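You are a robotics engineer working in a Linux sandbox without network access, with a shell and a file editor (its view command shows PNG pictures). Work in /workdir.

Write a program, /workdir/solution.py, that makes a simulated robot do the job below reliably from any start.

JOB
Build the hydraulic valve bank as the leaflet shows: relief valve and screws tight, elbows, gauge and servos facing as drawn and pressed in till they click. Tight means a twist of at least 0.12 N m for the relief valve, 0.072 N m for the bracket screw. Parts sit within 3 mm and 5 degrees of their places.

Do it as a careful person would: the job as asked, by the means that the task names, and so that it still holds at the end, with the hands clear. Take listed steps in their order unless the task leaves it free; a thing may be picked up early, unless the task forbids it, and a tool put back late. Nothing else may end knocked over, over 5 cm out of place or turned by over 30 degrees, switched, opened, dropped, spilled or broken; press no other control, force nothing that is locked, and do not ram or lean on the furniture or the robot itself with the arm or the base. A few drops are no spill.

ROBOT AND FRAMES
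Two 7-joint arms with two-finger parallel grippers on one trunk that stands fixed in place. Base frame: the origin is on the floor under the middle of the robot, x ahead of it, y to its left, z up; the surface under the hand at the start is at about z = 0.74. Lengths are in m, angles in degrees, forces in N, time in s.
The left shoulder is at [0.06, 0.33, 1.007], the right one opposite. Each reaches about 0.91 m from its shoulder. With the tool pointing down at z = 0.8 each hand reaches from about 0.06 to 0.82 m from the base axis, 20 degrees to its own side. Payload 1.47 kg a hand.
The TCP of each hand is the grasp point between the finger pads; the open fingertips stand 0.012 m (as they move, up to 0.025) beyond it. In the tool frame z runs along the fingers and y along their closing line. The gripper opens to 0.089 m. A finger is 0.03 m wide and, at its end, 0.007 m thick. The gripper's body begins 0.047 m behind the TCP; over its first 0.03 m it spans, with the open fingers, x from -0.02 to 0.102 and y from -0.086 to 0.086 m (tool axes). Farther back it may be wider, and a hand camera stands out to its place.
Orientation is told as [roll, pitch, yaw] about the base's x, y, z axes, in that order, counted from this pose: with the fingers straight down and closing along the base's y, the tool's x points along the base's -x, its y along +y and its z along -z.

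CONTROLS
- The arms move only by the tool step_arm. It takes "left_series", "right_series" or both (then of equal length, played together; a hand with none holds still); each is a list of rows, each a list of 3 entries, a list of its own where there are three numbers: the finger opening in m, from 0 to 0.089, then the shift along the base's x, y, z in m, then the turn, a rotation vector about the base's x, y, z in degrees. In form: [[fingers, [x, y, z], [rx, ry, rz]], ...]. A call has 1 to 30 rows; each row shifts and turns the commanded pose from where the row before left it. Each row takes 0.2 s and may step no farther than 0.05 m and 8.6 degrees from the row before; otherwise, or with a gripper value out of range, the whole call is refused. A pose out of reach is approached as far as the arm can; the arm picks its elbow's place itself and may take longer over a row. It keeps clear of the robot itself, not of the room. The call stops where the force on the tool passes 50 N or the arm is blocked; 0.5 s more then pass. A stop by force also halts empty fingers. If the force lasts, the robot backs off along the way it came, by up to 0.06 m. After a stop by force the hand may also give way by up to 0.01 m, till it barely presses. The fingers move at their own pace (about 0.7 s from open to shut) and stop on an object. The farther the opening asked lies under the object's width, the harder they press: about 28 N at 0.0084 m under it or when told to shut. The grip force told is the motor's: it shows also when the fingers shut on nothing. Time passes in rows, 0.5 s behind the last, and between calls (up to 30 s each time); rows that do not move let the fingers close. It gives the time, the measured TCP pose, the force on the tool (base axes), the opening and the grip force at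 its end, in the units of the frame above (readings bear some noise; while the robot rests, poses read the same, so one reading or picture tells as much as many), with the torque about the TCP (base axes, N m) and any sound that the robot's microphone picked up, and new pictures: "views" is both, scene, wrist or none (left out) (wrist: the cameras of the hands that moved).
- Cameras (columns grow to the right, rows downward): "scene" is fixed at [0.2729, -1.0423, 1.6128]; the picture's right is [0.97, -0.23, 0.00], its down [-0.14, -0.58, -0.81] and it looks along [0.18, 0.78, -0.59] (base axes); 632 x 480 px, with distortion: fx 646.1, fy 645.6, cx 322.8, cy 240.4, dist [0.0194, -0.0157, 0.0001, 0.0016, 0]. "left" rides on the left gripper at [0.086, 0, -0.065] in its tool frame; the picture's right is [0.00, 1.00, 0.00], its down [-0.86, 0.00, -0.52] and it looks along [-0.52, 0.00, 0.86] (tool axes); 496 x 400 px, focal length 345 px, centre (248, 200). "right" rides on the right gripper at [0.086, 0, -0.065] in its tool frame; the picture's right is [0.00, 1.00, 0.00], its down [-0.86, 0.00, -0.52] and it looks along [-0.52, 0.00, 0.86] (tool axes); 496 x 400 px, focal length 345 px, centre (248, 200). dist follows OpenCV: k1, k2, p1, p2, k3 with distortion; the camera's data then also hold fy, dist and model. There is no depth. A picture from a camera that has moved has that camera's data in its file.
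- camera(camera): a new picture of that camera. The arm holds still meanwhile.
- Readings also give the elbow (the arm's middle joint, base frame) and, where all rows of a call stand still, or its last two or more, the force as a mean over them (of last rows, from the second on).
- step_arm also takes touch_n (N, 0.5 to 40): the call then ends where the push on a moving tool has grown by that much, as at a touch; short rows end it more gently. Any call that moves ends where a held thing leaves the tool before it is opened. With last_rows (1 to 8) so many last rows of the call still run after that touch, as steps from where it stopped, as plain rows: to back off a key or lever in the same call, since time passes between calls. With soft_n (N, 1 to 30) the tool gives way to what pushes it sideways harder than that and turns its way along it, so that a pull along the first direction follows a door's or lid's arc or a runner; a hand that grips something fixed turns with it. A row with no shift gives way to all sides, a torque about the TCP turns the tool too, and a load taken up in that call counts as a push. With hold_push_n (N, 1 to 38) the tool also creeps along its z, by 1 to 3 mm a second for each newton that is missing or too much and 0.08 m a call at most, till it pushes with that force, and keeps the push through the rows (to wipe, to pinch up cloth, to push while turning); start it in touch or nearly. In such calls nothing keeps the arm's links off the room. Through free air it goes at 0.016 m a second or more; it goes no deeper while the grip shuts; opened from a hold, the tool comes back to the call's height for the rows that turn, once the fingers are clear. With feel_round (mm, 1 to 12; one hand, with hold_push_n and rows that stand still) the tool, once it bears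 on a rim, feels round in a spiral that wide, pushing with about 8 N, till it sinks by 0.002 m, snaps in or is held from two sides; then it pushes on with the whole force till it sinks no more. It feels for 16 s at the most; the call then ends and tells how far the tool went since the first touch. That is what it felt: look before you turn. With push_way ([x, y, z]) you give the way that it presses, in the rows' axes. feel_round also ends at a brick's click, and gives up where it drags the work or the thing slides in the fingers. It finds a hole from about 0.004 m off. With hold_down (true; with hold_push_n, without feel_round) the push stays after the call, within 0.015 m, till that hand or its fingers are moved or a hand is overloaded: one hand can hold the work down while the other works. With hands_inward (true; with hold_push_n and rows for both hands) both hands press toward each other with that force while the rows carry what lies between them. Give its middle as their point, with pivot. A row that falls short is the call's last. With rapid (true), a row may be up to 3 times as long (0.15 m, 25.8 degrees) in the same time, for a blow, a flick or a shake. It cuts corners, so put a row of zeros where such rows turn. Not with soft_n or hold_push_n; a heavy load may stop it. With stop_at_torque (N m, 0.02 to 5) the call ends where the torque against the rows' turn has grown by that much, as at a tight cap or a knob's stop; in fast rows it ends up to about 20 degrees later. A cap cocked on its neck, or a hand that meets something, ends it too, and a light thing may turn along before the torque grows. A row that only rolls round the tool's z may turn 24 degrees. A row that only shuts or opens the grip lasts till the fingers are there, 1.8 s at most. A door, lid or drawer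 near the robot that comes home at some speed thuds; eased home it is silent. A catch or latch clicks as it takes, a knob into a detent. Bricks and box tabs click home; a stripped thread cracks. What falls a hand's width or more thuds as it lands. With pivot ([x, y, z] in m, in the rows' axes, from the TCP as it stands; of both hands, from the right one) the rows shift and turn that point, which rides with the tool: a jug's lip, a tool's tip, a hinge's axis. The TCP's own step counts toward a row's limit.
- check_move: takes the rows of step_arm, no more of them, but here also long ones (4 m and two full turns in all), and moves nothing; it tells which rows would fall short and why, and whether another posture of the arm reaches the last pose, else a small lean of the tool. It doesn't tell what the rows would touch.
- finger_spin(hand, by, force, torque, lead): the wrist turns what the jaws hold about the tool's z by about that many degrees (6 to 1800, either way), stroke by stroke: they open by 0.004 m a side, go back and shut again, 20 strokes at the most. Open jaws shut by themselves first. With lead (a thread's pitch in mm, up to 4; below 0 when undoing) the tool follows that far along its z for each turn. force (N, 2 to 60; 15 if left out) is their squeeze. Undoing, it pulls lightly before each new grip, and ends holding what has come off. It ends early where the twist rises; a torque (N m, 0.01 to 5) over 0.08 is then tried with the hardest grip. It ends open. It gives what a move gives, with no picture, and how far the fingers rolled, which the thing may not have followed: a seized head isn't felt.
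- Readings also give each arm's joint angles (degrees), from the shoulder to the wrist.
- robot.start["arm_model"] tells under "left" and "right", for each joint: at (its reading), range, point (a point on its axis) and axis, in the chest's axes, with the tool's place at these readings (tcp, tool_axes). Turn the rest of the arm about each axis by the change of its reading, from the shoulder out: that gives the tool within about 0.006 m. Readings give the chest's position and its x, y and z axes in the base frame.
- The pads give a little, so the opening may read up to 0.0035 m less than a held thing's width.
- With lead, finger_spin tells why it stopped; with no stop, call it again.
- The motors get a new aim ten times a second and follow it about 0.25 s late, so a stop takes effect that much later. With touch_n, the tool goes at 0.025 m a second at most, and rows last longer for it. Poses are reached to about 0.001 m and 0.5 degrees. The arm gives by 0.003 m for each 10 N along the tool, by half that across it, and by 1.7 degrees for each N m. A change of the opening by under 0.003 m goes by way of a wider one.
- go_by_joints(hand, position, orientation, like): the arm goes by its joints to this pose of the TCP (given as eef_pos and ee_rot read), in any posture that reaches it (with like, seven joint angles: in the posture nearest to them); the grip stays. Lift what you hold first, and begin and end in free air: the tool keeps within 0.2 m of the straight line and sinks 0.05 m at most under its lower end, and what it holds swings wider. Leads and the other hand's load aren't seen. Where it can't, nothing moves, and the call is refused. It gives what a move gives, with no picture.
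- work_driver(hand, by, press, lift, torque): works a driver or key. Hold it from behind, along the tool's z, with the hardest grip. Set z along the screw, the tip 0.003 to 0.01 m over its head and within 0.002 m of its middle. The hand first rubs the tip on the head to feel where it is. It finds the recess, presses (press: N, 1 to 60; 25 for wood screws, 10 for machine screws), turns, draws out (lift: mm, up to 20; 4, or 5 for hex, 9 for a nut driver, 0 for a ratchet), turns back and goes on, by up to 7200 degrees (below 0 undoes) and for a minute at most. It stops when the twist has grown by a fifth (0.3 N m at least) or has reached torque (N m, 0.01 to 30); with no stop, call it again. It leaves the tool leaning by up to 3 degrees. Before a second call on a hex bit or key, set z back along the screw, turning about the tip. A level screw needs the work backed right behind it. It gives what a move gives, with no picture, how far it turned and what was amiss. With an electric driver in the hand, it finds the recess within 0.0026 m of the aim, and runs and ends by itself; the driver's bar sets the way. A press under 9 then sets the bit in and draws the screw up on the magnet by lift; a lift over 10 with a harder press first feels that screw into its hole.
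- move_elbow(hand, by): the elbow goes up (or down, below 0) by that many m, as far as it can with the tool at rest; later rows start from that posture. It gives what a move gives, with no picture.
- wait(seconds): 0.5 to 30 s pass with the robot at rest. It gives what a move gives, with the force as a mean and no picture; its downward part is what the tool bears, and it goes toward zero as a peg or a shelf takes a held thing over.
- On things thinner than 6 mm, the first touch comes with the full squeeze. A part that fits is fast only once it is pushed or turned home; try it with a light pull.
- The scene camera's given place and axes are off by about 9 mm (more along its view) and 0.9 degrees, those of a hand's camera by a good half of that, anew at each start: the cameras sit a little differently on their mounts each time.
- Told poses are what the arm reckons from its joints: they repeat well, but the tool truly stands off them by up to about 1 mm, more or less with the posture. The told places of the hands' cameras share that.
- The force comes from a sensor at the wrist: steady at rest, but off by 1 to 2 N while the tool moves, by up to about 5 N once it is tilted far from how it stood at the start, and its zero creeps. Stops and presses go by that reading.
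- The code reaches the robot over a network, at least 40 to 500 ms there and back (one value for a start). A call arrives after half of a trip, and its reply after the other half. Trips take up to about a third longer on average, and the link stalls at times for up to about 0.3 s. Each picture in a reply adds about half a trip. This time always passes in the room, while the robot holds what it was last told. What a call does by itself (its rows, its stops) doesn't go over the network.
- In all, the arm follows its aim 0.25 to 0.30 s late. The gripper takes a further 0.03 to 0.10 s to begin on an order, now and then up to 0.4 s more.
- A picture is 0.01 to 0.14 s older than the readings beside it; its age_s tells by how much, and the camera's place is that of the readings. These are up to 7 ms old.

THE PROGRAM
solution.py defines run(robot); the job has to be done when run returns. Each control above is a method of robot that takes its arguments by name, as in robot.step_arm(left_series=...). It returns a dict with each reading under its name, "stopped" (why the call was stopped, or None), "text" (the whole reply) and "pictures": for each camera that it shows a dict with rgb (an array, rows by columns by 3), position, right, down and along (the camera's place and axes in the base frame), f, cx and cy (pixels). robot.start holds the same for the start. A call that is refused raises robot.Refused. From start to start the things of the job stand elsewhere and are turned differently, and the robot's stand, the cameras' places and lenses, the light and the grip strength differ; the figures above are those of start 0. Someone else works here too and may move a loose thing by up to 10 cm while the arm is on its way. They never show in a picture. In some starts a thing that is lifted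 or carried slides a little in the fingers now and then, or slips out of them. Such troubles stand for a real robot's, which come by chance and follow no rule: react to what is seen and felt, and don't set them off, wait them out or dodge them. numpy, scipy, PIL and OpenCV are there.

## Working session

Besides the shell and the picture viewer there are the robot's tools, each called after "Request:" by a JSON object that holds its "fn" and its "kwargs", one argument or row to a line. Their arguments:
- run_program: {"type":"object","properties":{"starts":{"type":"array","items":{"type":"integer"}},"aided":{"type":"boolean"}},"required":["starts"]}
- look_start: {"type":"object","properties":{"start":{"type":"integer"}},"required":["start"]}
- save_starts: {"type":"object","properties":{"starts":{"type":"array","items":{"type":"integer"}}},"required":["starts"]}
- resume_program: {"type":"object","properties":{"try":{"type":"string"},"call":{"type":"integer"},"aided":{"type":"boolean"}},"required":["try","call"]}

Start 0 reads:
time_s: 0.0
left_eef_pos: [0.4781, 0.2495, 0.9881]
left_ee_rot: [0.0, -0.1, 0.0]
left_force: [0.0, 0.0, 0.0]
left_wrist_torque: [0.0, 0.0, 0.0]
left_finger_gap: 0.0888
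left_gripper_force: 0.0
left_joint angles: [80.4, -21.6, -62.0, 122.6, -20.4, 69.1, -152.3]
left_elbow: [0.0909, 0.422, 1.288]
right_eef_pos: [0.4334, -0.1611, 1.0562]
right_ee_rot: [0.0, 0.0, -0.1]
right_force: [0.0, 0.0, 0.0]
right_wrist_torque: [0.0, 0.0, 0.0]
right_finger_gap: 0.0888
right_gripper_force: 0.1
right_joint angles: [85.5, -23.5, -50.7, 115.7, -18.2, 80.2, -139.4]
right_elbow: [0.0941, -0.4189, 1.2888]
chest position: [-0.0001, 0.0001, 1.0068]
chest axes: [[1.0, 0.0004, 0.0], [-0.0004, 1.0, 0.0], [0.0, 0.0, 1.0]]
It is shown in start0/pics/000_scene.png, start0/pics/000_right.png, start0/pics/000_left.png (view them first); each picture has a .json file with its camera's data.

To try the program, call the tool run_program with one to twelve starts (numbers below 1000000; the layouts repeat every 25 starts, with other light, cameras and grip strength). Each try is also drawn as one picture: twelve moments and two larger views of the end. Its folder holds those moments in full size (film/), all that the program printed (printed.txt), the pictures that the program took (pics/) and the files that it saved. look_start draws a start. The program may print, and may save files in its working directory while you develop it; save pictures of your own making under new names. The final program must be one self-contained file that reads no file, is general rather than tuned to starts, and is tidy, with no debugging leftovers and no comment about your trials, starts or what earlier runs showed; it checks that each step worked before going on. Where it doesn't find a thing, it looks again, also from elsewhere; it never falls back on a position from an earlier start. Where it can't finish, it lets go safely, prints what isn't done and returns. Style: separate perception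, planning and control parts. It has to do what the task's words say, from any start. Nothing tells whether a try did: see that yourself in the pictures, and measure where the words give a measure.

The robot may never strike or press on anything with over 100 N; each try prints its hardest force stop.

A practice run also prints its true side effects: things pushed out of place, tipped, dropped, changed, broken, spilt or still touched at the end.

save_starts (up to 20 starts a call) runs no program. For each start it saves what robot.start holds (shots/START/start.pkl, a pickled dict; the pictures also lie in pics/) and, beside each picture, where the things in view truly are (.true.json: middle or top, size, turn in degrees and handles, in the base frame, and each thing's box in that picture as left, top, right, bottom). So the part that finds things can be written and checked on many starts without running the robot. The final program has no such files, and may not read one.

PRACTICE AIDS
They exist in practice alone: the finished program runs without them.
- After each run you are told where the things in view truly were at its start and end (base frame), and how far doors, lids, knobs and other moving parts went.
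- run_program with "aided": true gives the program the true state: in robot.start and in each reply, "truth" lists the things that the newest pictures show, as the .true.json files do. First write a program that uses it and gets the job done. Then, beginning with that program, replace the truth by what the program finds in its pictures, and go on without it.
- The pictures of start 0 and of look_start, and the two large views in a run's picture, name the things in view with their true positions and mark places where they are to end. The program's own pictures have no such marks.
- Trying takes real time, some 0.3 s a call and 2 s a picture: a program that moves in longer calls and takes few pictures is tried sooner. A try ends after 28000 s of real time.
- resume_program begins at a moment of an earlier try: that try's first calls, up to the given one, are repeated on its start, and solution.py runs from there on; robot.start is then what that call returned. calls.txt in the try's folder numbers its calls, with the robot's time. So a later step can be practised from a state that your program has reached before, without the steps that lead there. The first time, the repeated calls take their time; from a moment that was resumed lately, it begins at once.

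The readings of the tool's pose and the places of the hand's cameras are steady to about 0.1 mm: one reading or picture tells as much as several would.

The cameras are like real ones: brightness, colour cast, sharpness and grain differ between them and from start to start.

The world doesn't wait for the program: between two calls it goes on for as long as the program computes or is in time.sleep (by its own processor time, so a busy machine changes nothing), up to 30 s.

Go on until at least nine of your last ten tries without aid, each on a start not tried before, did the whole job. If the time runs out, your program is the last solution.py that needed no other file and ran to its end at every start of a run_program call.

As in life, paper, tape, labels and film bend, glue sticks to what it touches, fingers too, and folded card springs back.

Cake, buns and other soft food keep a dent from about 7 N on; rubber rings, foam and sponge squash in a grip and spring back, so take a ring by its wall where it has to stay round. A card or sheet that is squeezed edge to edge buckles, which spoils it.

```bash
cd /workdir; ls -laR . | head -50; cat start0/pics/*.json; nproc; free -g; python3 -c "import cv2, scipy, numpy; print(cv2.__version__, scipy.__version__, numpy.__version__)"; pip list 2>/dev/null
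```

```text
.:
total 16
drwxr-xr-x  4 agent agent 4096 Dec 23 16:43 .
drwxr-xr-x 22 root  root  4096 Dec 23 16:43 ..
drwxr-xr-x  2 agent agent 4096 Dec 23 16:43 pics
drwxr-xr-x  3 agent agent 4096 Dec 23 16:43 start0

./pics:
total 8
drwxr-xr-x 2 agent agent 4096 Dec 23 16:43 .
drwxr-xr-x 4 agent agent 4096 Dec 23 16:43 ..

./start0:
total 12
drwxr-xr-x 3 agent agent 4096 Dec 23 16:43 .
drwxr-xr-x 4 agent agent 4096 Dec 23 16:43 ..
drwxr-xr-x 2 agent agent 4096 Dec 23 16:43 pics

./start0/pics:
total 972
drwxr-xr-x 2 agent agent   4096 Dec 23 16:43 .
drwxr-xr-x 3 agent agent   4096 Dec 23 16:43 ..
-rw-r--r-- 1 agent agent    191 Jan  1  1970 000_left.json
-rw-r--r-- 1 agent agent 277474 Jan  1  1970 000_left.png
-rw-r--r-- 1 agent agent    195 Jan  1  1970 000_right.json
-rw-r--r-- 1 agent agent 280725 Jan  1  1970 000_right.png
-rw-r--r-- 1 agent agent    276 Jan  1  1970 000_scene.json
-rw-r--r-- 1 agent agent 410839 Jan  1  1970 000_scene.png
{"position": [0.392, 0.2511, 1.053], "right": [-0.0015, 1.0, -0.0008], "down": [0.8546, 0.0017, 0.5193], "along": [0.5193, 0.0, -0.8546], "f": 345.2, "cx": 248.0, "cy": 200.0, "age_s": 0.034}{"position": [0.3468, -0.162, 1.1211], "right": [0.0009, 1.0, -0.0002], "down": [0.856, -0.0006, 0.5171], "along": [0.5171, -0.0005, -0.856], "f": 345.2, "cx": 248.0, "cy": 200.0, "age_s": 0.044}{"position": [0.2729, -1.0423, 1.6128], "right": [0.9733, -0.2294, 0.0], "down": [-0.1361, -0.5775, -0.805], "along": [0.1846, 0.7835, -0.5933], "f": 646.1, "cx": 322.8, "cy": 240.4, "fy": 645.6, "dist": [0.0194, -0.0157, 0.0001, 0.0016, 0], "model": "radial", "age_s": 0.072}2
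               total        used        free      shared  buff/cache   available
Mem:               3           0           3           0           0           3
Swap:              0           0           0
4.12.0 1.16.1 2.3.5
```

View /workdir/start0/pics/000_scene.png

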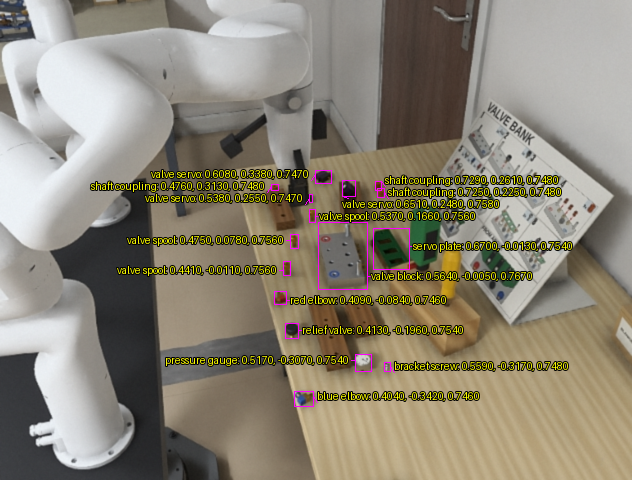

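View /workdir/start0/pics/000_right.png

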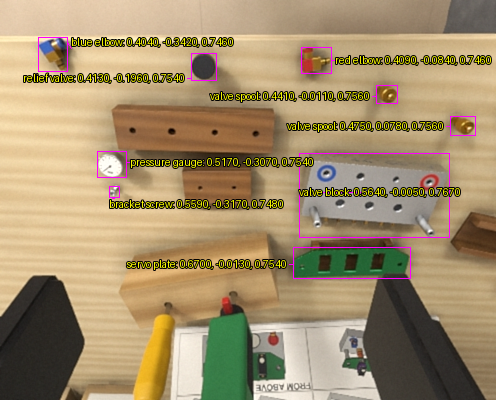

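View /workdir/start0/pics/000_left.png

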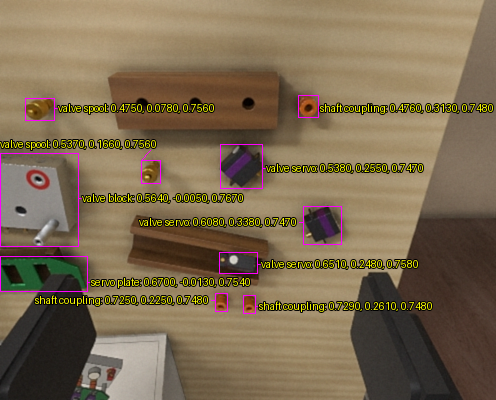

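Request:
{"fn": "save_starts", "kwargs": {
  "starts": [0,1,2,3,4,5,6,7,8,9,10,11,12,13,14,15,16,17,18,19]
}}

```text
shots/0: start.pkl, pics/000_scene.true.json, pics/000_right.true.json, pics/000_left.true.json
shots/1: start.pkl, pics/000_scene.true.json, pics/000_right.true.json, pics/000_left.true.json
shots/2: start.pkl, pics/000_scene.true.json, pics/000_right.true.json, pics/000_left.true.json
shots/3: start.pkl, pics/000_scene.true.json, pics/000_right.true.json, pics/000_left.true.json
shots/4: start.pkl, pics/000_scene.true.json, pics/000_right.true.json, pics/000_left.true.json
shots/5: start.pkl, pics/000_scene.true.json, pics/000_right.true.json, pics/000_left.true.json
shots/6: start.pkl, pics/000_scene.true.json, pics/000_right.true.json, pics/000_left.true.json
shots/7: start.pkl, pics/000_scene.true.json, pics/000_right.true.json, pics/000_left.true.json
shots/8: start.pkl, pics/000_scene.true.json, pics/000_right.true.json, pics/000_left.true.json
shots/9: start.pkl, pics/000_scene.true.json, pics/000_right.true.json, pics/000_left.true.json
shots/10: start.pkl, pics/000_scene.true.json, pics/000_right.true.json, pics/000_left.true.json
shots/11: start.pkl, pics/000_scene.true.json, pics/000_right.true.json, pics/000_left.true.json
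shots/12: start.pkl, pics/000_scene.true.json, pics/000_right.true.json, pics/000_left.true.json
shots/13: start.pkl, pics/000_scene.true.json, pics/000_right.true.json, pics/000_left.true.json
shots/14: start.pkl, pics/000_scene.true.json, pics/000_right.true.json, pics/000_left.true.json
shots/15: start.pkl, pics/000_scene.true.json, pics/000_right.true.json, pics/000_left.true.json
shots/16: start.pkl, pics/000_scene.true.json, pics/000_right.true.json, pics/000_left.true.json
shots/17: start.pkl, pics/000_scene.true.json, pics/000_right.true.json, pics/000_left.true.json
shots/18: start.pkl, pics/000_scene.true.json, pics/000_right.true.json, pics/000_left.true.json
shots/19: start.pkl, pics/000_scene.true.json, pics/000_right.true.json, pics/000_left.true.json
```

Request:
{"fn": "look_start", "kwargs": {
  "start": 1
}}

```text
time_s: 0.0
left_eef_pos: [0.4455, 0.1257, 0.9886]
left_ee_rot: [0.0, 0.0, 0.0]
left_force: [0.0, 0.0, 0.0]
left_wrist_torque: [0.0, 0.0, 0.0]
left_finger_gap: 0.089
left_gripper_force: 0.0
left_joint angles: [51.0, -7.6, -21.9, 121.1, -3.1, 66.1, -149.5]
left_elbow: [0.0809, 0.3348, 1.304]
right_eef_pos: [0.4999, -0.3295, 0.9845]
right_ee_rot: [0.0, 0.0, 0.0]
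right_force: [0.0, 0.0, 0.0]
right_wrist_torque: [0.0, 0.0, 0.0]
right_finger_gap: 0.089
right_gripper_force: 0.0
right_joint angles: [83.3, -27.9, -72.4, 119.6, -28.0, 71.7, -157.5]
right_elbow: [0.096, -0.4579, 1.2729]
chest position: [0.0, 0.0, 1.007]
chest axes: [[1.0, 0.0004, 0.0], [-0.0004, 1.0, 0.0], [0.0, 0.0, 1.0]]
pictures: runs/002_start1/pics/000_scene.png, runs/002_start1/pics/000_right.png, runs/002_start1/pics/000_left.png
```

```bash
cd /workdir; ls -R shots/0 runs; python3 - <<'E'
import json,pickle
for c in ['scene','right','left']:
    d=json.load(open(f'shots/0/pics/000_{c}.true.json'))
    print(c)
    for t in (d if isinstance(d,list) else d.get('things',d)): print(t)
s=pickle.load(open('shots/0/start.pkl','rb'))
for k,v in s.items():
    if k!='pictures': print(k,v)
E
```

```text
runs:
002_start1

runs/002_start1:
pics

runs/002_start1/pics:
000_left.json
000_left.png
000_right.json
000_right.png
000_scene.json
000_scene.png

shots/0:
pics
start.pkl

shots/0/pics:
000_left.json
000_left.png
000_left.true.json
000_right.json
000_right.png
000_right.true.json
000_scene.json
000_scene.png
000_scene.true.json
scene
{'name': 'valve block', 'centre': [0.564, -0.005, 0.767], 'size': [0.16, 0.085, 0.054], 'yaw': -96.0, 'tilt': 0, 'foot_top_z': [0.74, 0.794], 'box': [318, 222, 367, 289]}
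{'name': 'valve spool', 'centre': [0.537, 0.166, 0.756], 'size': [0.015, 0.015, 0.033], 'yaw': 146.0, 'tilt': 0, 'foot_top_z': [0.74, 0.773], 'box': [309, 209, 315, 222]}
{'name': 'shaft coupling', 'centre': [0.725, 0.225, 0.748], 'size': [0.015, 0.015, 0.017], 'yaw': -162.0, 'tilt': 0, 'foot_top_z': [0.74, 0.757], 'box': [377, 188, 384, 197]}
{'name': 'valve spool', 'centre': [0.475, 0.078, 0.756], 'size': [0.015, 0.015, 0.033], 'yaw': 41.0, 'tilt': 0, 'foot_top_z': [0.74, 0.773], 'box': [290, 234, 298, 248]}
{'name': 'shaft coupling', 'centre': [0.476, 0.313, 0.748], 'size': [0.015, 0.015, 0.017], 'yaw': 82.0, 'tilt': 0, 'foot_top_z': [0.74, 0.757], 'box': [271, 184, 278, 190]}
{'name': 'valve spool', 'centre': [0.441, -0.011, 0.756], 'size': [0.015, 0.015, 0.033], 'yaw': -161.0, 'tilt': 0, 'foot_top_z': [0.74, 0.773], 'box': [283, 261, 290, 275]}
{'name': 'shaft coupling', 'centre': [0.729, 0.261, 0.748], 'size': [0.015, 0.015, 0.017], 'yaw': -128.0, 'tilt': 0, 'foot_top_z': [0.74, 0.757], 'box': [375, 181, 381, 190]}
{'name': 'servo plate', 'centre': [0.67, -0.013, 0.754], 'size': [0.156, 0.048, 0.008], 'yaw': -88.0, 'tilt': 0, 'foot_top_z': [0.75, 0.758], 'box': [373, 228, 409, 269]}
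{'name': 'valve servo', 'centre': [0.538, 0.255, 0.747], 'size': [0.015, 0.042, 0.036], 'yaw': 45.0, 'tilt': 90, 'foot_top_z': [0.74, 0.755], 'box': [309, 194, 312, 202]}
{'name': 'valve servo', 'centre': [0.608, 0.338, 0.747], 'size': [0.015, 0.042, 0.036], 'yaw': -63.0, 'tilt': 90, 'foot_top_z': [0.74, 0.755], 'box': [315, 170, 331, 183]}
{'name': 'valve servo', 'centre': [0.651, 0.248, 0.758], 'size': [0.015, 0.042, 0.036], 'yaw': -14.0, 'tilt': 48, 'foot_top_z': [0.74, 0.777], 'box': [342, 180, 355, 196]}
{'name': 'red elbow', 'centre': [0.409, -0.084, 0.746], 'size': [0.012, 0.021, 0.028], 'yaw': 10.0, 'tilt': 90, 'foot_top_z': [0.74, 0.752], 'box': [274, 291, 286, 304]}
{'name': 'blue elbow', 'centre': [0.404, -0.342, 0.746], 'size': [0.012, 0.021, 0.028], 'yaw': -90.0, 'tilt': 90, 'foot_top_z': [0.74, 0.752], 'box': [294, 391, 313, 406]}
{'name': 'pressure gauge', 'centre': [0.517, -0.307, 0.754], 'size': [0.028, 0.028, 0.028], 'yaw': 82.0, 'tilt': 0, 'foot_top_z': [0.74, 0.768], 'box': [355, 354, 371, 371]}
{'name': 'relief valve', 'centre': [0.413, -0.196, 0.754], 'size': [0.023, 0.023, 0.028], 'yaw': -171.0, 'tilt': 0, 'foot_top_z': [0.74, 0.768], 'box': [285, 323, 298, 338]}
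{'name': 'bracket screw', 'centre': [0.559, -0.317, 0.748], 'size': [0.009, 0.009, 0.016], 'yaw': -111.0, 'tilt': 0, 'foot_top_z': [0.74, 0.756], 'box': [384, 362, 390, 371]}
right
{'name': 'valve block', 'centre': [0.564, -0.005, 0.767], 'size': [0.16, 0.085, 0.054], 'yaw': -96.0, 'tilt': 0, 'foot_top_z': [0.74, 0.794], 'box': [299, 153, 449, 237]}
{'name': 'valve spool', 'centre': [0.537, 0.166, 0.756], 'size': [0.015, 0.015, 0.033], 'yaw': 146.0, 'tilt': 0, 'foot_top_z': [0.74, 0.773]}
{'name': 'shaft coupling', 'centre': [0.725, 0.225, 0.748], 'size': [0.015, 0.015, 0.017], 'yaw': -162.0, 'tilt': 0, 'foot_top_z': [0.74, 0.757]}
{'name': 'valve spool', 'centre': [0.475, 0.078, 0.756], 'size': [0.015, 0.015, 0.033], 'yaw': 41.0, 'tilt': 0, 'foot_top_z': [0.74, 0.773], 'box': [450, 116, 475, 135]}
{'name': 'shaft coupling', 'centre': [0.476, 0.313, 0.748], 'size': [0.015, 0.015, 0.017], 'yaw': 82.0, 'tilt': 0, 'foot_top_z': [0.74, 0.757]}
{'name': 'valve spool', 'centre': [0.441, -0.011, 0.756], 'size': [0.015, 0.015, 0.033], 'yaw': -161.0, 'tilt': 0, 'foot_top_z': [0.74, 0.773], 'box': [376, 85, 397, 103]}
{'name': 'shaft coupling', 'centre': [0.729, 0.261, 0.748], 'size': [0.015, 0.015, 0.017], 'yaw': -128.0, 'tilt': 0, 'foot_top_z': [0.74, 0.757]}
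{'name': 'servo plate', 'centre': [0.67, -0.013, 0.754], 'size': [0.156, 0.048, 0.008], 'yaw': -88.0, 'tilt': 0, 'foot_top_z': [0.75, 0.758], 'box': [293, 247, 410, 278]}
{'name': 'valve servo', 'centre': [0.538, 0.255, 0.747], 'size': [0.015, 0.042, 0.036], 'yaw': 45.0, 'tilt': 90, 'foot_top_z': [0.74, 0.755]}
{'name': 'valve servo', 'centre': [0.608, 0.338, 0.747], 'size': [0.015, 0.042, 0.036], 'yaw': -63.0, 'tilt': 90, 'foot_top_z': [0.74, 0.755]}
{'name': 'valve servo', 'centre': [0.651, 0.248, 0.758], 'size': [0.015, 0.042, 0.036], 'yaw': -14.0, 'tilt': 48, 'foot_top_z': [0.74, 0.777]}
{'name': 'red elbow', 'centre': [0.409, -0.084, 0.746], 'size': [0.012, 0.021, 0.028], 'yaw': 10.0, 'tilt': 90, 'foot_top_z': [0.74, 0.752], 'box': [301, 47, 331, 73]}
{'name': 'blue elbow', 'centre': [0.404, -0.342, 0.746], 'size': [0.012, 0.021, 0.028], 'yaw': -90.0, 'tilt': 90, 'foot_top_z': [0.74, 0.752], 'box': [38, 37, 67, 71]}
{'name': 'pressure gauge', 'centre': [0.517, -0.307, 0.754], 'size': [0.028, 0.028, 0.028], 'yaw': 82.0, 'tilt': 0, 'foot_top_z': [0.74, 0.768], 'box': [97, 151, 126, 177]}
{'name': 'relief valve', 'centre': [0.413, -0.196, 0.754], 'size': [0.023, 0.023, 0.028], 'yaw': -171.0, 'tilt': 0, 'foot_top_z': [0.74, 0.768], 'box': [191, 53, 216, 80]}
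{'name': 'bracket screw', 'centre': [0.559, -0.317, 0.748], 'size': [0.009, 0.009, 0.016], 'yaw': -111.0, 'tilt': 0, 'foot_top_z': [0.74, 0.756], 'box': [109, 186, 119, 197]}
left
{'name': 'valve block', 'centre': [0.564, -0.005, 0.767], 'size': [0.16, 0.085, 0.054], 'yaw': -96.0, 'tilt': 0, 'foot_top_z': [0.74, 0.794], 'box': [0, 153, 78, 246]}
{'name': 'valve spool', 'centre': [0.537, 0.166, 0.756], 'size': [0.015, 0.015, 0.033], 'yaw': 146.0, 'tilt': 0, 'foot_top_z': [0.74, 0.773], 'box': [141, 160, 160, 183]}
{'name': 'shaft coupling', 'centre': [0.725, 0.225, 0.748], 'size': [0.015, 0.015, 0.017], 'yaw': -162.0, 'tilt': 0, 'foot_top_z': [0.74, 0.757], 'box': [215, 293, 227, 311]}
{'name': 'valve spool', 'centre': [0.475, 0.078, 0.756], 'size': [0.015, 0.015, 0.033], 'yaw': 41.0, 'tilt': 0, 'foot_top_z': [0.74, 0.773], 'box': [25, 98, 54, 120]}
{'name': 'shaft coupling', 'centre': [0.476, 0.313, 0.748], 'size': [0.015, 0.015, 0.017], 'yaw': 82.0, 'tilt': 0, 'foot_top_z': [0.74, 0.757], 'box': [298, 95, 318, 117]}
{'name': 'valve spool', 'centre': [0.441, -0.011, 0.756], 'size': [0.015, 0.015, 0.033], 'yaw': -161.0, 'tilt': 0, 'foot_top_z': [0.74, 0.773]}
{'name': 'shaft coupling', 'centre': [0.729, 0.261, 0.748], 'size': [0.015, 0.015, 0.017], 'yaw': -128.0, 'tilt': 0, 'foot_top_z': [0.74, 0.757], 'box': [243, 295, 255, 313]}
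{'name': 'servo plate', 'centre': [0.67, -0.013, 0.754], 'size': [0.156, 0.048, 0.008], 'yaw': -88.0, 'tilt': 0, 'foot_top_z': [0.75, 0.758], 'box': [0, 256, 87, 291]}
{'name': 'valve servo', 'centre': [0.538, 0.255, 0.747], 'size': [0.015, 0.042, 0.036], 'yaw': 45.0, 'tilt': 90, 'foot_top_z': [0.74, 0.755], 'box': [220, 144, 262, 188]}
{'name': 'valve servo', 'centre': [0.608, 0.338, 0.747], 'size': [0.015, 0.042, 0.036], 'yaw': -63.0, 'tilt': 90, 'foot_top_z': [0.74, 0.755], 'box': [303, 206, 341, 244]}
{'name': 'valve servo', 'centre': [0.651, 0.248, 0.758], 'size': [0.015, 0.042, 0.036], 'yaw': -14.0, 'tilt': 48, 'foot_top_z': [0.74, 0.777], 'box': [219, 252, 257, 273]}
{'name': 'red elbow', 'centre': [0.409, -0.084, 0.746], 'size': [0.012, 0.021, 0.028], 'yaw': 10.0, 'tilt': 90, 'foot_top_z': [0.74, 0.752]}
{'name': 'blue elbow', 'centre': [0.404, -0.342, 0.746], 'size': [0.012, 0.021, 0.028], 'yaw': -90.0, 'tilt': 90, 'foot_top_z': [0.74, 0.752]}
{'name': 'pressure gauge', 'centre': [0.517, -0.307, 0.754], 'size': [0.028, 0.028, 0.028], 'yaw': 82.0, 'tilt': 0, 'foot_top_z': [0.74, 0.768]}
{'name': 'relief valve', 'centre': [0.413, -0.196, 0.754], 'size': [0.023, 0.023, 0.028], 'yaw': -171.0, 'tilt': 0, 'foot_top_z': [0.74, 0.768]}
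{'name': 'bracket screw', 'centre': [0.559, -0.317, 0.748], 'size': [0.009, 0.009, 0.016], 'yaw': -111.0, 'tilt': 0, 'foot_top_z': [0.74, 0.756]}
stopped None
text time_s: 0.0
left_eef_pos: [0.4781, 0.2495, 0.9881]
left_ee_rot: [0.0, -0.1, 0.0]
left_force: [0.0, 0.0, 0.0]
left_wrist_torque: [0.0, 0.0, 0.0]
left_finger_gap: 0.0888
left_gripper_force: 0.0
left_joint angles: [80.4, -21.6, -62.0, 122.6, -20.4, 69.1, -152.3]
left_elbow: [0.0909, 0.422, 1.288]
right_eef_pos: [0.4334, -0.1611, 1.0562]
right_ee_rot: [0.0, 0.0, -0.1]
right_force: [0.0, 0.0, 0.0]
right_wrist_torque: [0.0, 0.0, 0.0]
right_finger_gap: 0.0888
right_gripper_force: 0.1
right_joint angles: [85.5, -23.5, -50.7, 115.7, -18.2, 80.2, -139.4]
right_elbow: [0.0941, -0.4189, 1.2888]
chest position: [-0.0001, 0.0001, 1.0068]
chest axes: [[1.0, 0.0004, 0.0], [-0.0004, 1.0, 0.0], [0.0, 0.0, 1.0]]
time_s 0.0
left_eef_pos [0.4781, 0.2495, 0.9881]
left_ee_rot [0.0, -0.1, 0.0]
left_force [0.0, 0.0, 0.0]
left_wrist_torque [0.0, 0.0, 0.0]
left_finger_gap 0.0888
left_gripper_force 0.0
left_joint angles [80.4, -21.6, -62.0, 122.6, -20.4, 69.1, -152.3]
left_elbow [0.0909, 0.422, 1.288]
right_eef_pos [0.4334, -0.1611, 1.0562]
right_ee_rot [0.0, 0.0, -0.1]
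right_force [0.0, 0.0, 0.0]
right_wrist_torque [0.0, 0.0, 0.0]
right_finger_gap 0.0888
right_gripper_force 0.1
right_joint angles [85.5, -23.5, -50.7, 115.7, -18.2, 80.2, -139.4]
right_elbow [0.0941, -0.4189, 1.2888]
chest position [-0.0001, 0.0001, 1.0068]
chest axes [[1.0, 0.0004, 0.0], [-0.0004, 1.0, 0.0], [0.0, 0.0, 1.0]]
arm_model {'left': {'at': [80.36, -21.6, -62.0, 122.59, -20.37, 69.11, -152.34], 'range': [[-175.0, 175.0], [-116.0, 118.0], [-175.0, 175.0], [-3.0, 181.0], [-175.0, 175.0], [-95.0, 178.0], [-175.0, 175.0]], 'point': [[0.06, 0.33, 0.0], [0.06, 0.33, 0.0], [0.0419, 0.4364, 0.2724], [0.0915, 0.4215, 0.2815], [0.4105, 0.2849, 0.2278], [0.4105, 0.2849, 0.2278], [0.478, 0.2496, 0.1309]], 'axis': [[0.0, 0.0, -1.0], [0.9859, 0.1674, 0.0], [0.0616, -0.363, -0.9298], [0.3254, 0.8879, -0.3251], [-0.8282, 0.4336, 0.3552], [0.4639, 0.8859, 0.0003], [-0.0014, 0.0004, 1.0]], 'slides': [False, False, False, False, False, False, False], 'tcp': [0.4782, 0.2496, -0.0189], 'tool_axes': [[-1.0, -0.0004, -0.0014], [-0.0004, 1.0, -0.0004], [0.0014, -0.0004, -1.0]]}, 'right': {'at': [85.46, -23.54, -50.66, 115.74, -18.23, 80.24, -139.45], 'range': [[-175.0, 175.0], [-116.0, 118.0], [-175.0, 175.0], [-3.0, 181.0], [-175.0, 175.0], [-95.0, 178.0], [-175.0, 175.0]], 'point': [[0.06, -0.33, 0.0], [0.06, -0.33, 0.0], [0.0507, -0.4467, 0.2686], [0.0936, -0.4195, 0.2819], [0.3757, -0.2108, 0.2962], [0.3757, -0.2108, 0.2962], [0.4334, -0.1614, 0.1991]], 'axis': [[0.0, 0.0, 1.0], [-0.9969, 0.0792, 0.0], [-0.0316, -0.3981, 0.9168], [-0.5757, 0.757, 0.3089], [0.7497, 0.6396, -0.1701], [-0.6489, 0.7609, 0.0007], [-0.0009, 0.0001, -1.0]], 'slides': [False, False, False, False, False, False, False], 'tcp': [0.4333, -0.1614, 0.0493], 'tool_axes': [[-1.0, 0.0016, 0.0009], [0.0016, 1.0, 0.0001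], [-0.0009, 0.0001, -1.0]]}}
```

View /workdir/runs/002_start1/pics/000_scene.png

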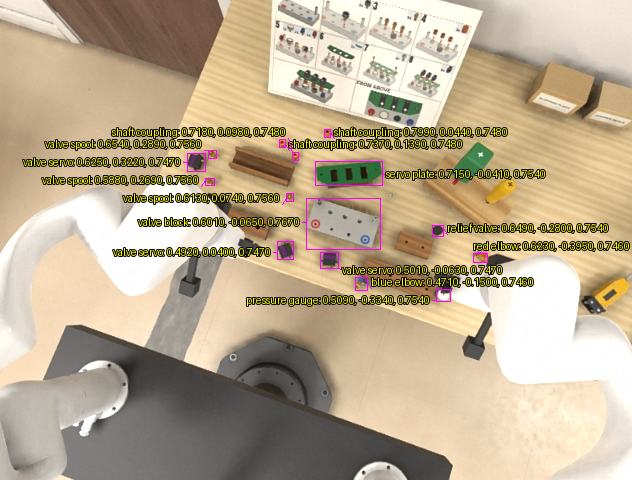

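```bash
cd /workdir; mkdir -p tmp; python3 - <<'E'
import pickle, numpy as np, cv2
for g in range(5):
    rows=[]
    for s in range(g*4,g*4+4):
        d=pickle.load(open(f'shots/{s}/start.pkl','rb'))
        ims=[]
        for c in ['scene','right','left']:
            im=np.array(d['pictures'][c]['rgb'])
            h=480
            pad=np.zeros((480,im.shape[1] if c!='scene' else 640,3),np.uint8)
            pad[:im.shape[0],:im.shape[1]]=im[:480,:640]
            ims.append(pad)
            if c=='scene': print(s,im.shape,{k:v for k,v in d['pictures'][c].items() if k!='rgb'})
        r=np.hstack(ims); cv2.putText(r,str(s),(10,30),0,1,(255,0,0),2)
        rows.append(r)
    cv2.imwrite(f'tmp/m{g}.png',np.vstack(rows)[:,:,::-1])
E
```

```text
0 (480, 632, 3) {'position': array([ 0.2729, -1.0423,  1.6128]), 'right': array([ 0.9733, -0.2294,  0.    ]), 'down': array([-0.1361, -0.5775, -0.805 ]), 'along': array([ 0.1846,  0.7835, -0.5933]), 'f': 646.1, 'cx': 322.8, 'cy': 240.4, 'fy': 645.6, 'dist': array([ 0.0194, -0.0157,  0.0001,  0.0016,  0.    ]), 'model': 'radial', 'age_s': 0.072}
1 (480, 632, 3) {'position': array([ 0.3831, -0.0941,  1.7763]), 'right': array([ 0.3116, -0.9502,  0.    ]), 'down': array([-0.9372, -0.3073, -0.1652]), 'along': array([ 0.1569,  0.0515, -0.9863]), 'f': 441.0, 'cx': 322.8, 'cy': 240.4, 'fy': 440.6, 'dist': array([ 0.0194, -0.0157,  0.0001,  0.0016,  0.    ]), 'model': 'radial', 'age_s': 0.074}
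2 (480, 632, 3) {'position': array([0.1341, 0.566 , 1.3981]), 'right': array([-0.7901, -0.6129,  0.    ]), 'down': array([-0.3975,  0.5124, -0.7612]), 'along': array([ 0.4666, -0.6015, -0.6485]), 'f': 646.1, 'cx': 322.8, 'cy': 240.4, 'fy': 645.6, 'dist': array([ 0.0194, -0.0157,  0.0001,  0.0016,  0.    ]), 'model': 'radial', 'age_s': 0.043}
3 (480, 632, 3) {'position': array([0.1864, 0.6995, 1.4006]), 'right': array([-0.9108, -0.4129,  0.    ]), 'down': array([-0.2755,  0.6076, -0.7449]), 'along': array([ 0.3076, -0.6784, -0.6672]), 'f': 569.1, 'cx': 322.8, 'cy': 240.4, 'fy': 568.7, 'dist': array([ 0.0194, -0.0157,  0.0001,  0.0016,  0.    ]), 'model': 'radial', 'age_s': 0.022}
4 (480, 632, 3) {'position': array([0.3544, 0.5792, 1.5978]), 'right': array([-0.8574, -0.5147,  0.    ]), 'down': array([-0.4048,  0.6743, -0.6176]), 'along': array([ 0.3179, -0.5296, -0.7865]), 'f': 498.0, 'cx': 322.8, 'cy': 240.4, 'fy': 497.6, 'dist': array([ 0.0194, -0.0157,  0.0001,  0.0016,  0.    ]), 'model': 'radial', 'age_s': 0.045}
5 (480, 632, 3) {'position': array([0.1371, 0.7829, 1.2336]), 'right': array([-0.8748, -0.4845,  0.    ]), 'down': array([-0.2142,  0.3867, -0.897 ]), 'along': array([ 0.4346, -0.7847, -0.442 ]), 'f': 615.6, 'cx': 322.8, 'cy': 240.4, 'fy': 615.1, 'dist': array([ 0.0194, -0.0157,  0.0001,  0.0016,  0.    ]), 'model': 'radial', 'age_s': 0.078}
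6 (480, 632, 3) {'position': array([0.5177, 0.5878, 1.621 ]), 'right': array([-0.99  , -0.1412,  0.    ]), 'down': array([-0.1179,  0.8266, -0.5503]), 'along': array([ 0.0777, -0.5447, -0.835 ]), 'f': 542.4, 'cx': 322.8, 'cy': 240.4, 'fy': 542.0, 'dist': array([ 0.0194, -0.0157,  0.0001,  0.0016,  0.    ]), 'model': 'radial', 'age_s': 0.029}
7 (480, 632, 3) {'position': array([ 0.1207, -0.6282,  1.3702]), 'right': array([ 0.8839, -0.4676,  0.    ]), 'down': array([-0.2958, -0.5592, -0.7745]), 'along': array([ 0.3621,  0.6846, -0.6326]), 'f': 635.5, 'cx': 322.8, 'cy': 240.4, 'fy': 635.0, 'dist': array([ 0.0194, -0.0157,  0.0001,  0.0016,  0.    ]), 'model': 'radial', 'age_s': 0.066}
8 (480, 632, 3) {'position': array([0.1089, 0.645 , 1.3527]), 'right': array([-0.8288, -0.5595,  0.    ]), 'down': array([-0.3248,  0.4812, -0.8142]), 'along': array([ 0.4556, -0.6748, -0.5806]), 'f': 631.6, 'cx': 322.8, 'cy': 240.4, 'fy': 631.1, 'dist': array([ 0.0194, -0.0157,  0.0001,  0.0016,  0.    ]), 'model': 'radial', 'age_s': 0.092}
9 (480, 632, 3) {'position': array([ 0.2736, -0.7656,  1.3669]), 'right': array([ 0.901 , -0.4338,  0.    ]), 'down': array([-0.2725, -0.5661, -0.778 ]), 'along': array([ 0.3375,  0.701 , -0.6283]), 'f': 499.1, 'cx': 322.8, 'cy': 240.4, 'fy': 498.7, 'dist': array([ 0.0194, -0.0157,  0.0001,  0.0016,  0.    ]), 'model': 'radial', 'age_s': 0.051}
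10 (480, 632, 3) {'position': array([0.2813, 0.8212, 1.3637]), 'right': array([-0.9155, -0.4023,  0.    ]), 'down': array([-0.2316,  0.527 , -0.8177]), 'along': array([ 0.329 , -0.7486, -0.5757]), 'f': 543.8, 'cx': 322.8, 'cy': 240.4, 'fy': 543.4, 'dist': array([ 0.0194, -0.0157,  0.0001,  0.0016,  0.    ]), 'model': 'radial', 'age_s': 0.033}
11 (480, 632, 3) {'position': array([0.1935, 0.6566, 1.3712]), 'right': array([-0.8915, -0.4531,  0.    ]), 'down': array([-0.2498,  0.4915, -0.8343]), 'along': array([ 0.378 , -0.7437, -0.5513]), 'f': 618.1, 'cx': 322.8, 'cy': 240.4, 'fy': 617.6, 'dist': array([ 0.0194, -0.0157,  0.0001,  0.0016,  0.    ]), 'model': 'radial', 'age_s': 0.05}
12 (480, 632, 3) {'position': array([-0.3114, -0.5358,  1.4038]), 'right': array([ 0.1491, -0.9888,  0.    ]), 'down': array([-0.5848, -0.0882, -0.8064]), 'along': array([ 0.7974,  0.1202, -0.5914]), 'f': 554.6, 'cx': 322.8, 'cy': 240.4, 'fy': 554.2, 'dist': array([ 0.0194, -0.0157,  0.0001,  0.0016,  0.    ]), 'model': 'radial', 'age_s': 0.119}
13 (480, 632, 3) {'position': array([ 0.3558, -0.7541,  1.3517]), 'right': array([ 0.9704, -0.2417,  0.    ]), 'down': array([-0.14  , -0.5622, -0.8151]), 'along': array([ 0.197 ,  0.7909, -0.5794]), 'f': 503.6, 'cx': 322.8, 'cy': 240.4, 'fy': 503.2, 'dist': array([ 0.0194, -0.0157,  0.0001,  0.0016,  0.    ]), 'model': 'radial', 'age_s': 0.047}
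14 (480, 632, 3) {'position': array([0.3518, 0.8288, 1.4372]), 'right': array([-0.9262, -0.377 ,  0.    ]), 'down': array([-0.2394,  0.5881, -0.7725]), 'along': array([ 0.2913, -0.7155, -0.635 ]), 'f': 549.7, 'cx': 322.8, 'cy': 240.4, 'fy': 549.2, 'dist': array([ 0.0194, -0.0157,  0.0001,  0.0016,  0.    ]), 'model': 'radial', 'age_s': 0.066}
15 (480, 632, 3) {'position': array([0.3662, 0.786 , 1.4096]), 'right': array([-0.9844, -0.1759,  0.    ]), 'down': array([-0.1087,  0.6081, -0.7864]), 'along': array([ 0.1383, -0.7741, -0.6177]), 'f': 513.1, 'cx': 322.8, 'cy': 240.4, 'fy': 512.7, 'dist': array([ 0.0194, -0.0157,  0.0001,  0.0016,  0.    ]), 'model': 'radial', 'age_s': 0.102}
16 (480, 632, 3) {'position': array([0.3358, 0.8058, 1.1356]), 'right': array([-0.9797, -0.2002,  0.    ]), 'down': array([-0.0713,  0.3491, -0.9344]), 'along': array([ 0.1871, -0.9155, -0.3563]), 'f': 564.7, 'cx': 322.8, 'cy': 240.4, 'fy': 564.3, 'dist': array([ 0.0194, -0.0157,  0.0001,  0.0016,  0.    ]), 'model': 'radial', 'age_s': 0.027}
17 (480, 632, 3) {'position': array([0.2075, 0.7617, 1.3804]), 'right': array([-0.8726, -0.4884,  0.    ]), 'down': array([-0.2968,  0.5304, -0.7941]), 'along': array([ 0.3878, -0.693 , -0.6078]), 'f': 533.0, 'cx': 322.8, 'cy': 240.4, 'fy': 532.6, 'dist': array([ 0.0194, -0.0157,  0.0001,  0.0016,  0.    ]), 'model': 'radial', 'age_s': 0.117}
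18 (480, 632, 3) {'position': array([ 0.1484, -0.6734,  1.3226]), 'right': array([ 0.7666, -0.6422,  0.    ]), 'down': array([-0.371 , -0.4428, -0.8163]), 'along': array([ 0.5242,  0.6257, -0.5777]), 'f': 591.8, 'cx': 322.8, 'cy': 240.4, 'fy': 591.4, 'dist': array([ 0.0194, -0.0157,  0.0001,  0.0016,  0.    ]), 'model': 'radial', 'age_s': 0.039}
19 (480, 632, 3) {'position': array([ 0.5452, -0.654 ,  1.5074]), 'right': array([ 0.9989, -0.0466,  0.    ]), 'down': array([-0.0357, -0.7656, -0.6423]), 'along': array([ 0.0299,  0.6416, -0.7664]), 'f': 534.7, 'cx': 322.8, 'cy': 240.4, 'fy': 534.3, 'dist': array([ 0.0194, -0.0157,  0.0001,  0.0016,  0.    ]), 'model': 'radial', 'age_s': 0.045}
```

View /workdir/tmp/m0.png

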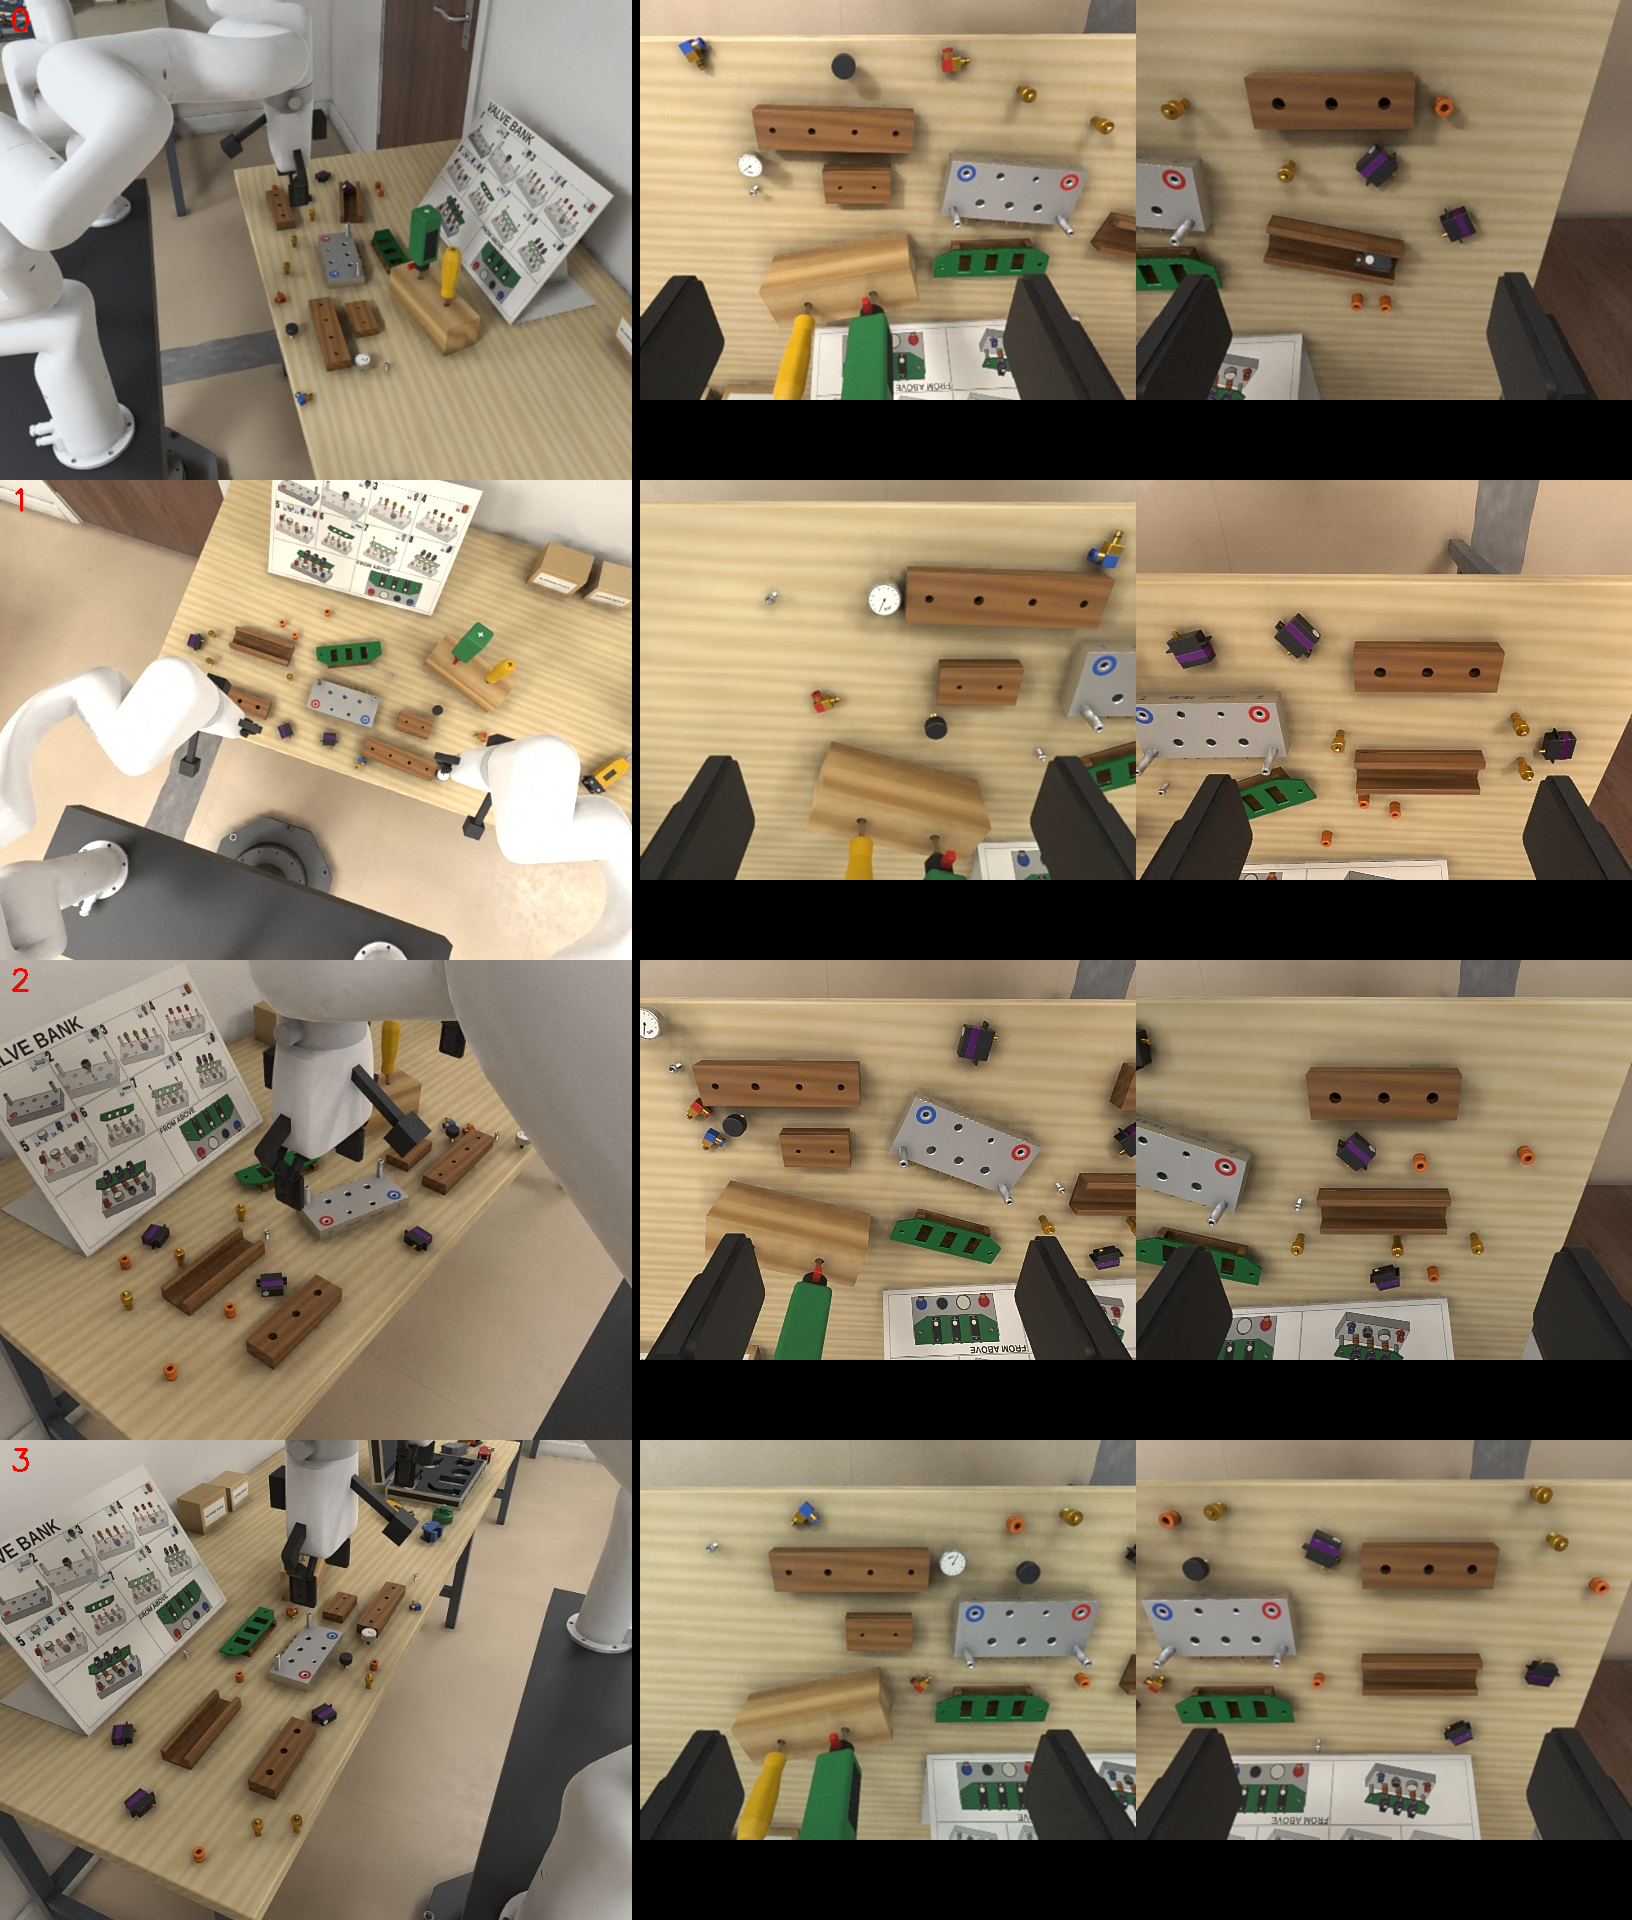

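Request:
{"fn": "save_starts", "kwargs": {
  "starts": [20,21,22,23,24,25,26,27]
}}

```text
shots/20: start.pkl, pics/000_scene.true.json, pics/000_right.true.json, pics/000_left.true.json
shots/21: start.pkl, pics/000_scene.true.json, pics/000_right.true.json, pics/000_left.true.json
shots/22: start.pkl, pics/000_scene.true.json, pics/000_right.true.json, pics/000_left.true.json
shots/23: start.pkl, pics/000_scene.true.json, pics/000_right.true.json, pics/000_left.true.json
shots/24: start.pkl, pics/000_scene.true.json, pics/000_right.true.json, pics/000_left.true.json
shots/25: start.pkl, pics/000_scene.true.json, pics/000_right.true.json, pics/000_left.true.json
shots/26: start.pkl, pics/000_scene.true.json, pics/000_right.true.json, pics/000_left.true.json
shots/27: start.pkl, pics/000_scene.true.json, pics/000_right.true.json, pics/000_left.true.json
```

```bash
cd /workdir; python3 - <<'E'
import json,collections
by=collections.defaultdict(list)
for s in range(28):
    seen={}
    for c in ['scene','right','left']:
        for t in json.load(open(f'shots/{s}/pics/000_{c}.true.json')):
            seen[(t['name'],tuple(t['centre']))]=t
    print(s,len(seen),dict(collections.Counter(k[0] for k in seen)) if len(seen)!=17 else '')
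    for t in seen.values(): by[t['name']].append((s,t))
for n,l in by.items():
    print('==',n,l[0][1]['size'], set(k for _,t in l for k in t))
    print('; '.join(f"{s}:{t['centre'][0]:.3f},{t['centre'][1]:.3f},{t['centre'][2]:.3f} y{t['yaw']:.0f} t{t['tilt']}" for s,t in l))
E
```

```text
Traceback (most recent call last):
  File "<stdin>", line 7, in <module>
TypeError: string indices must be integers, not 'str'
```

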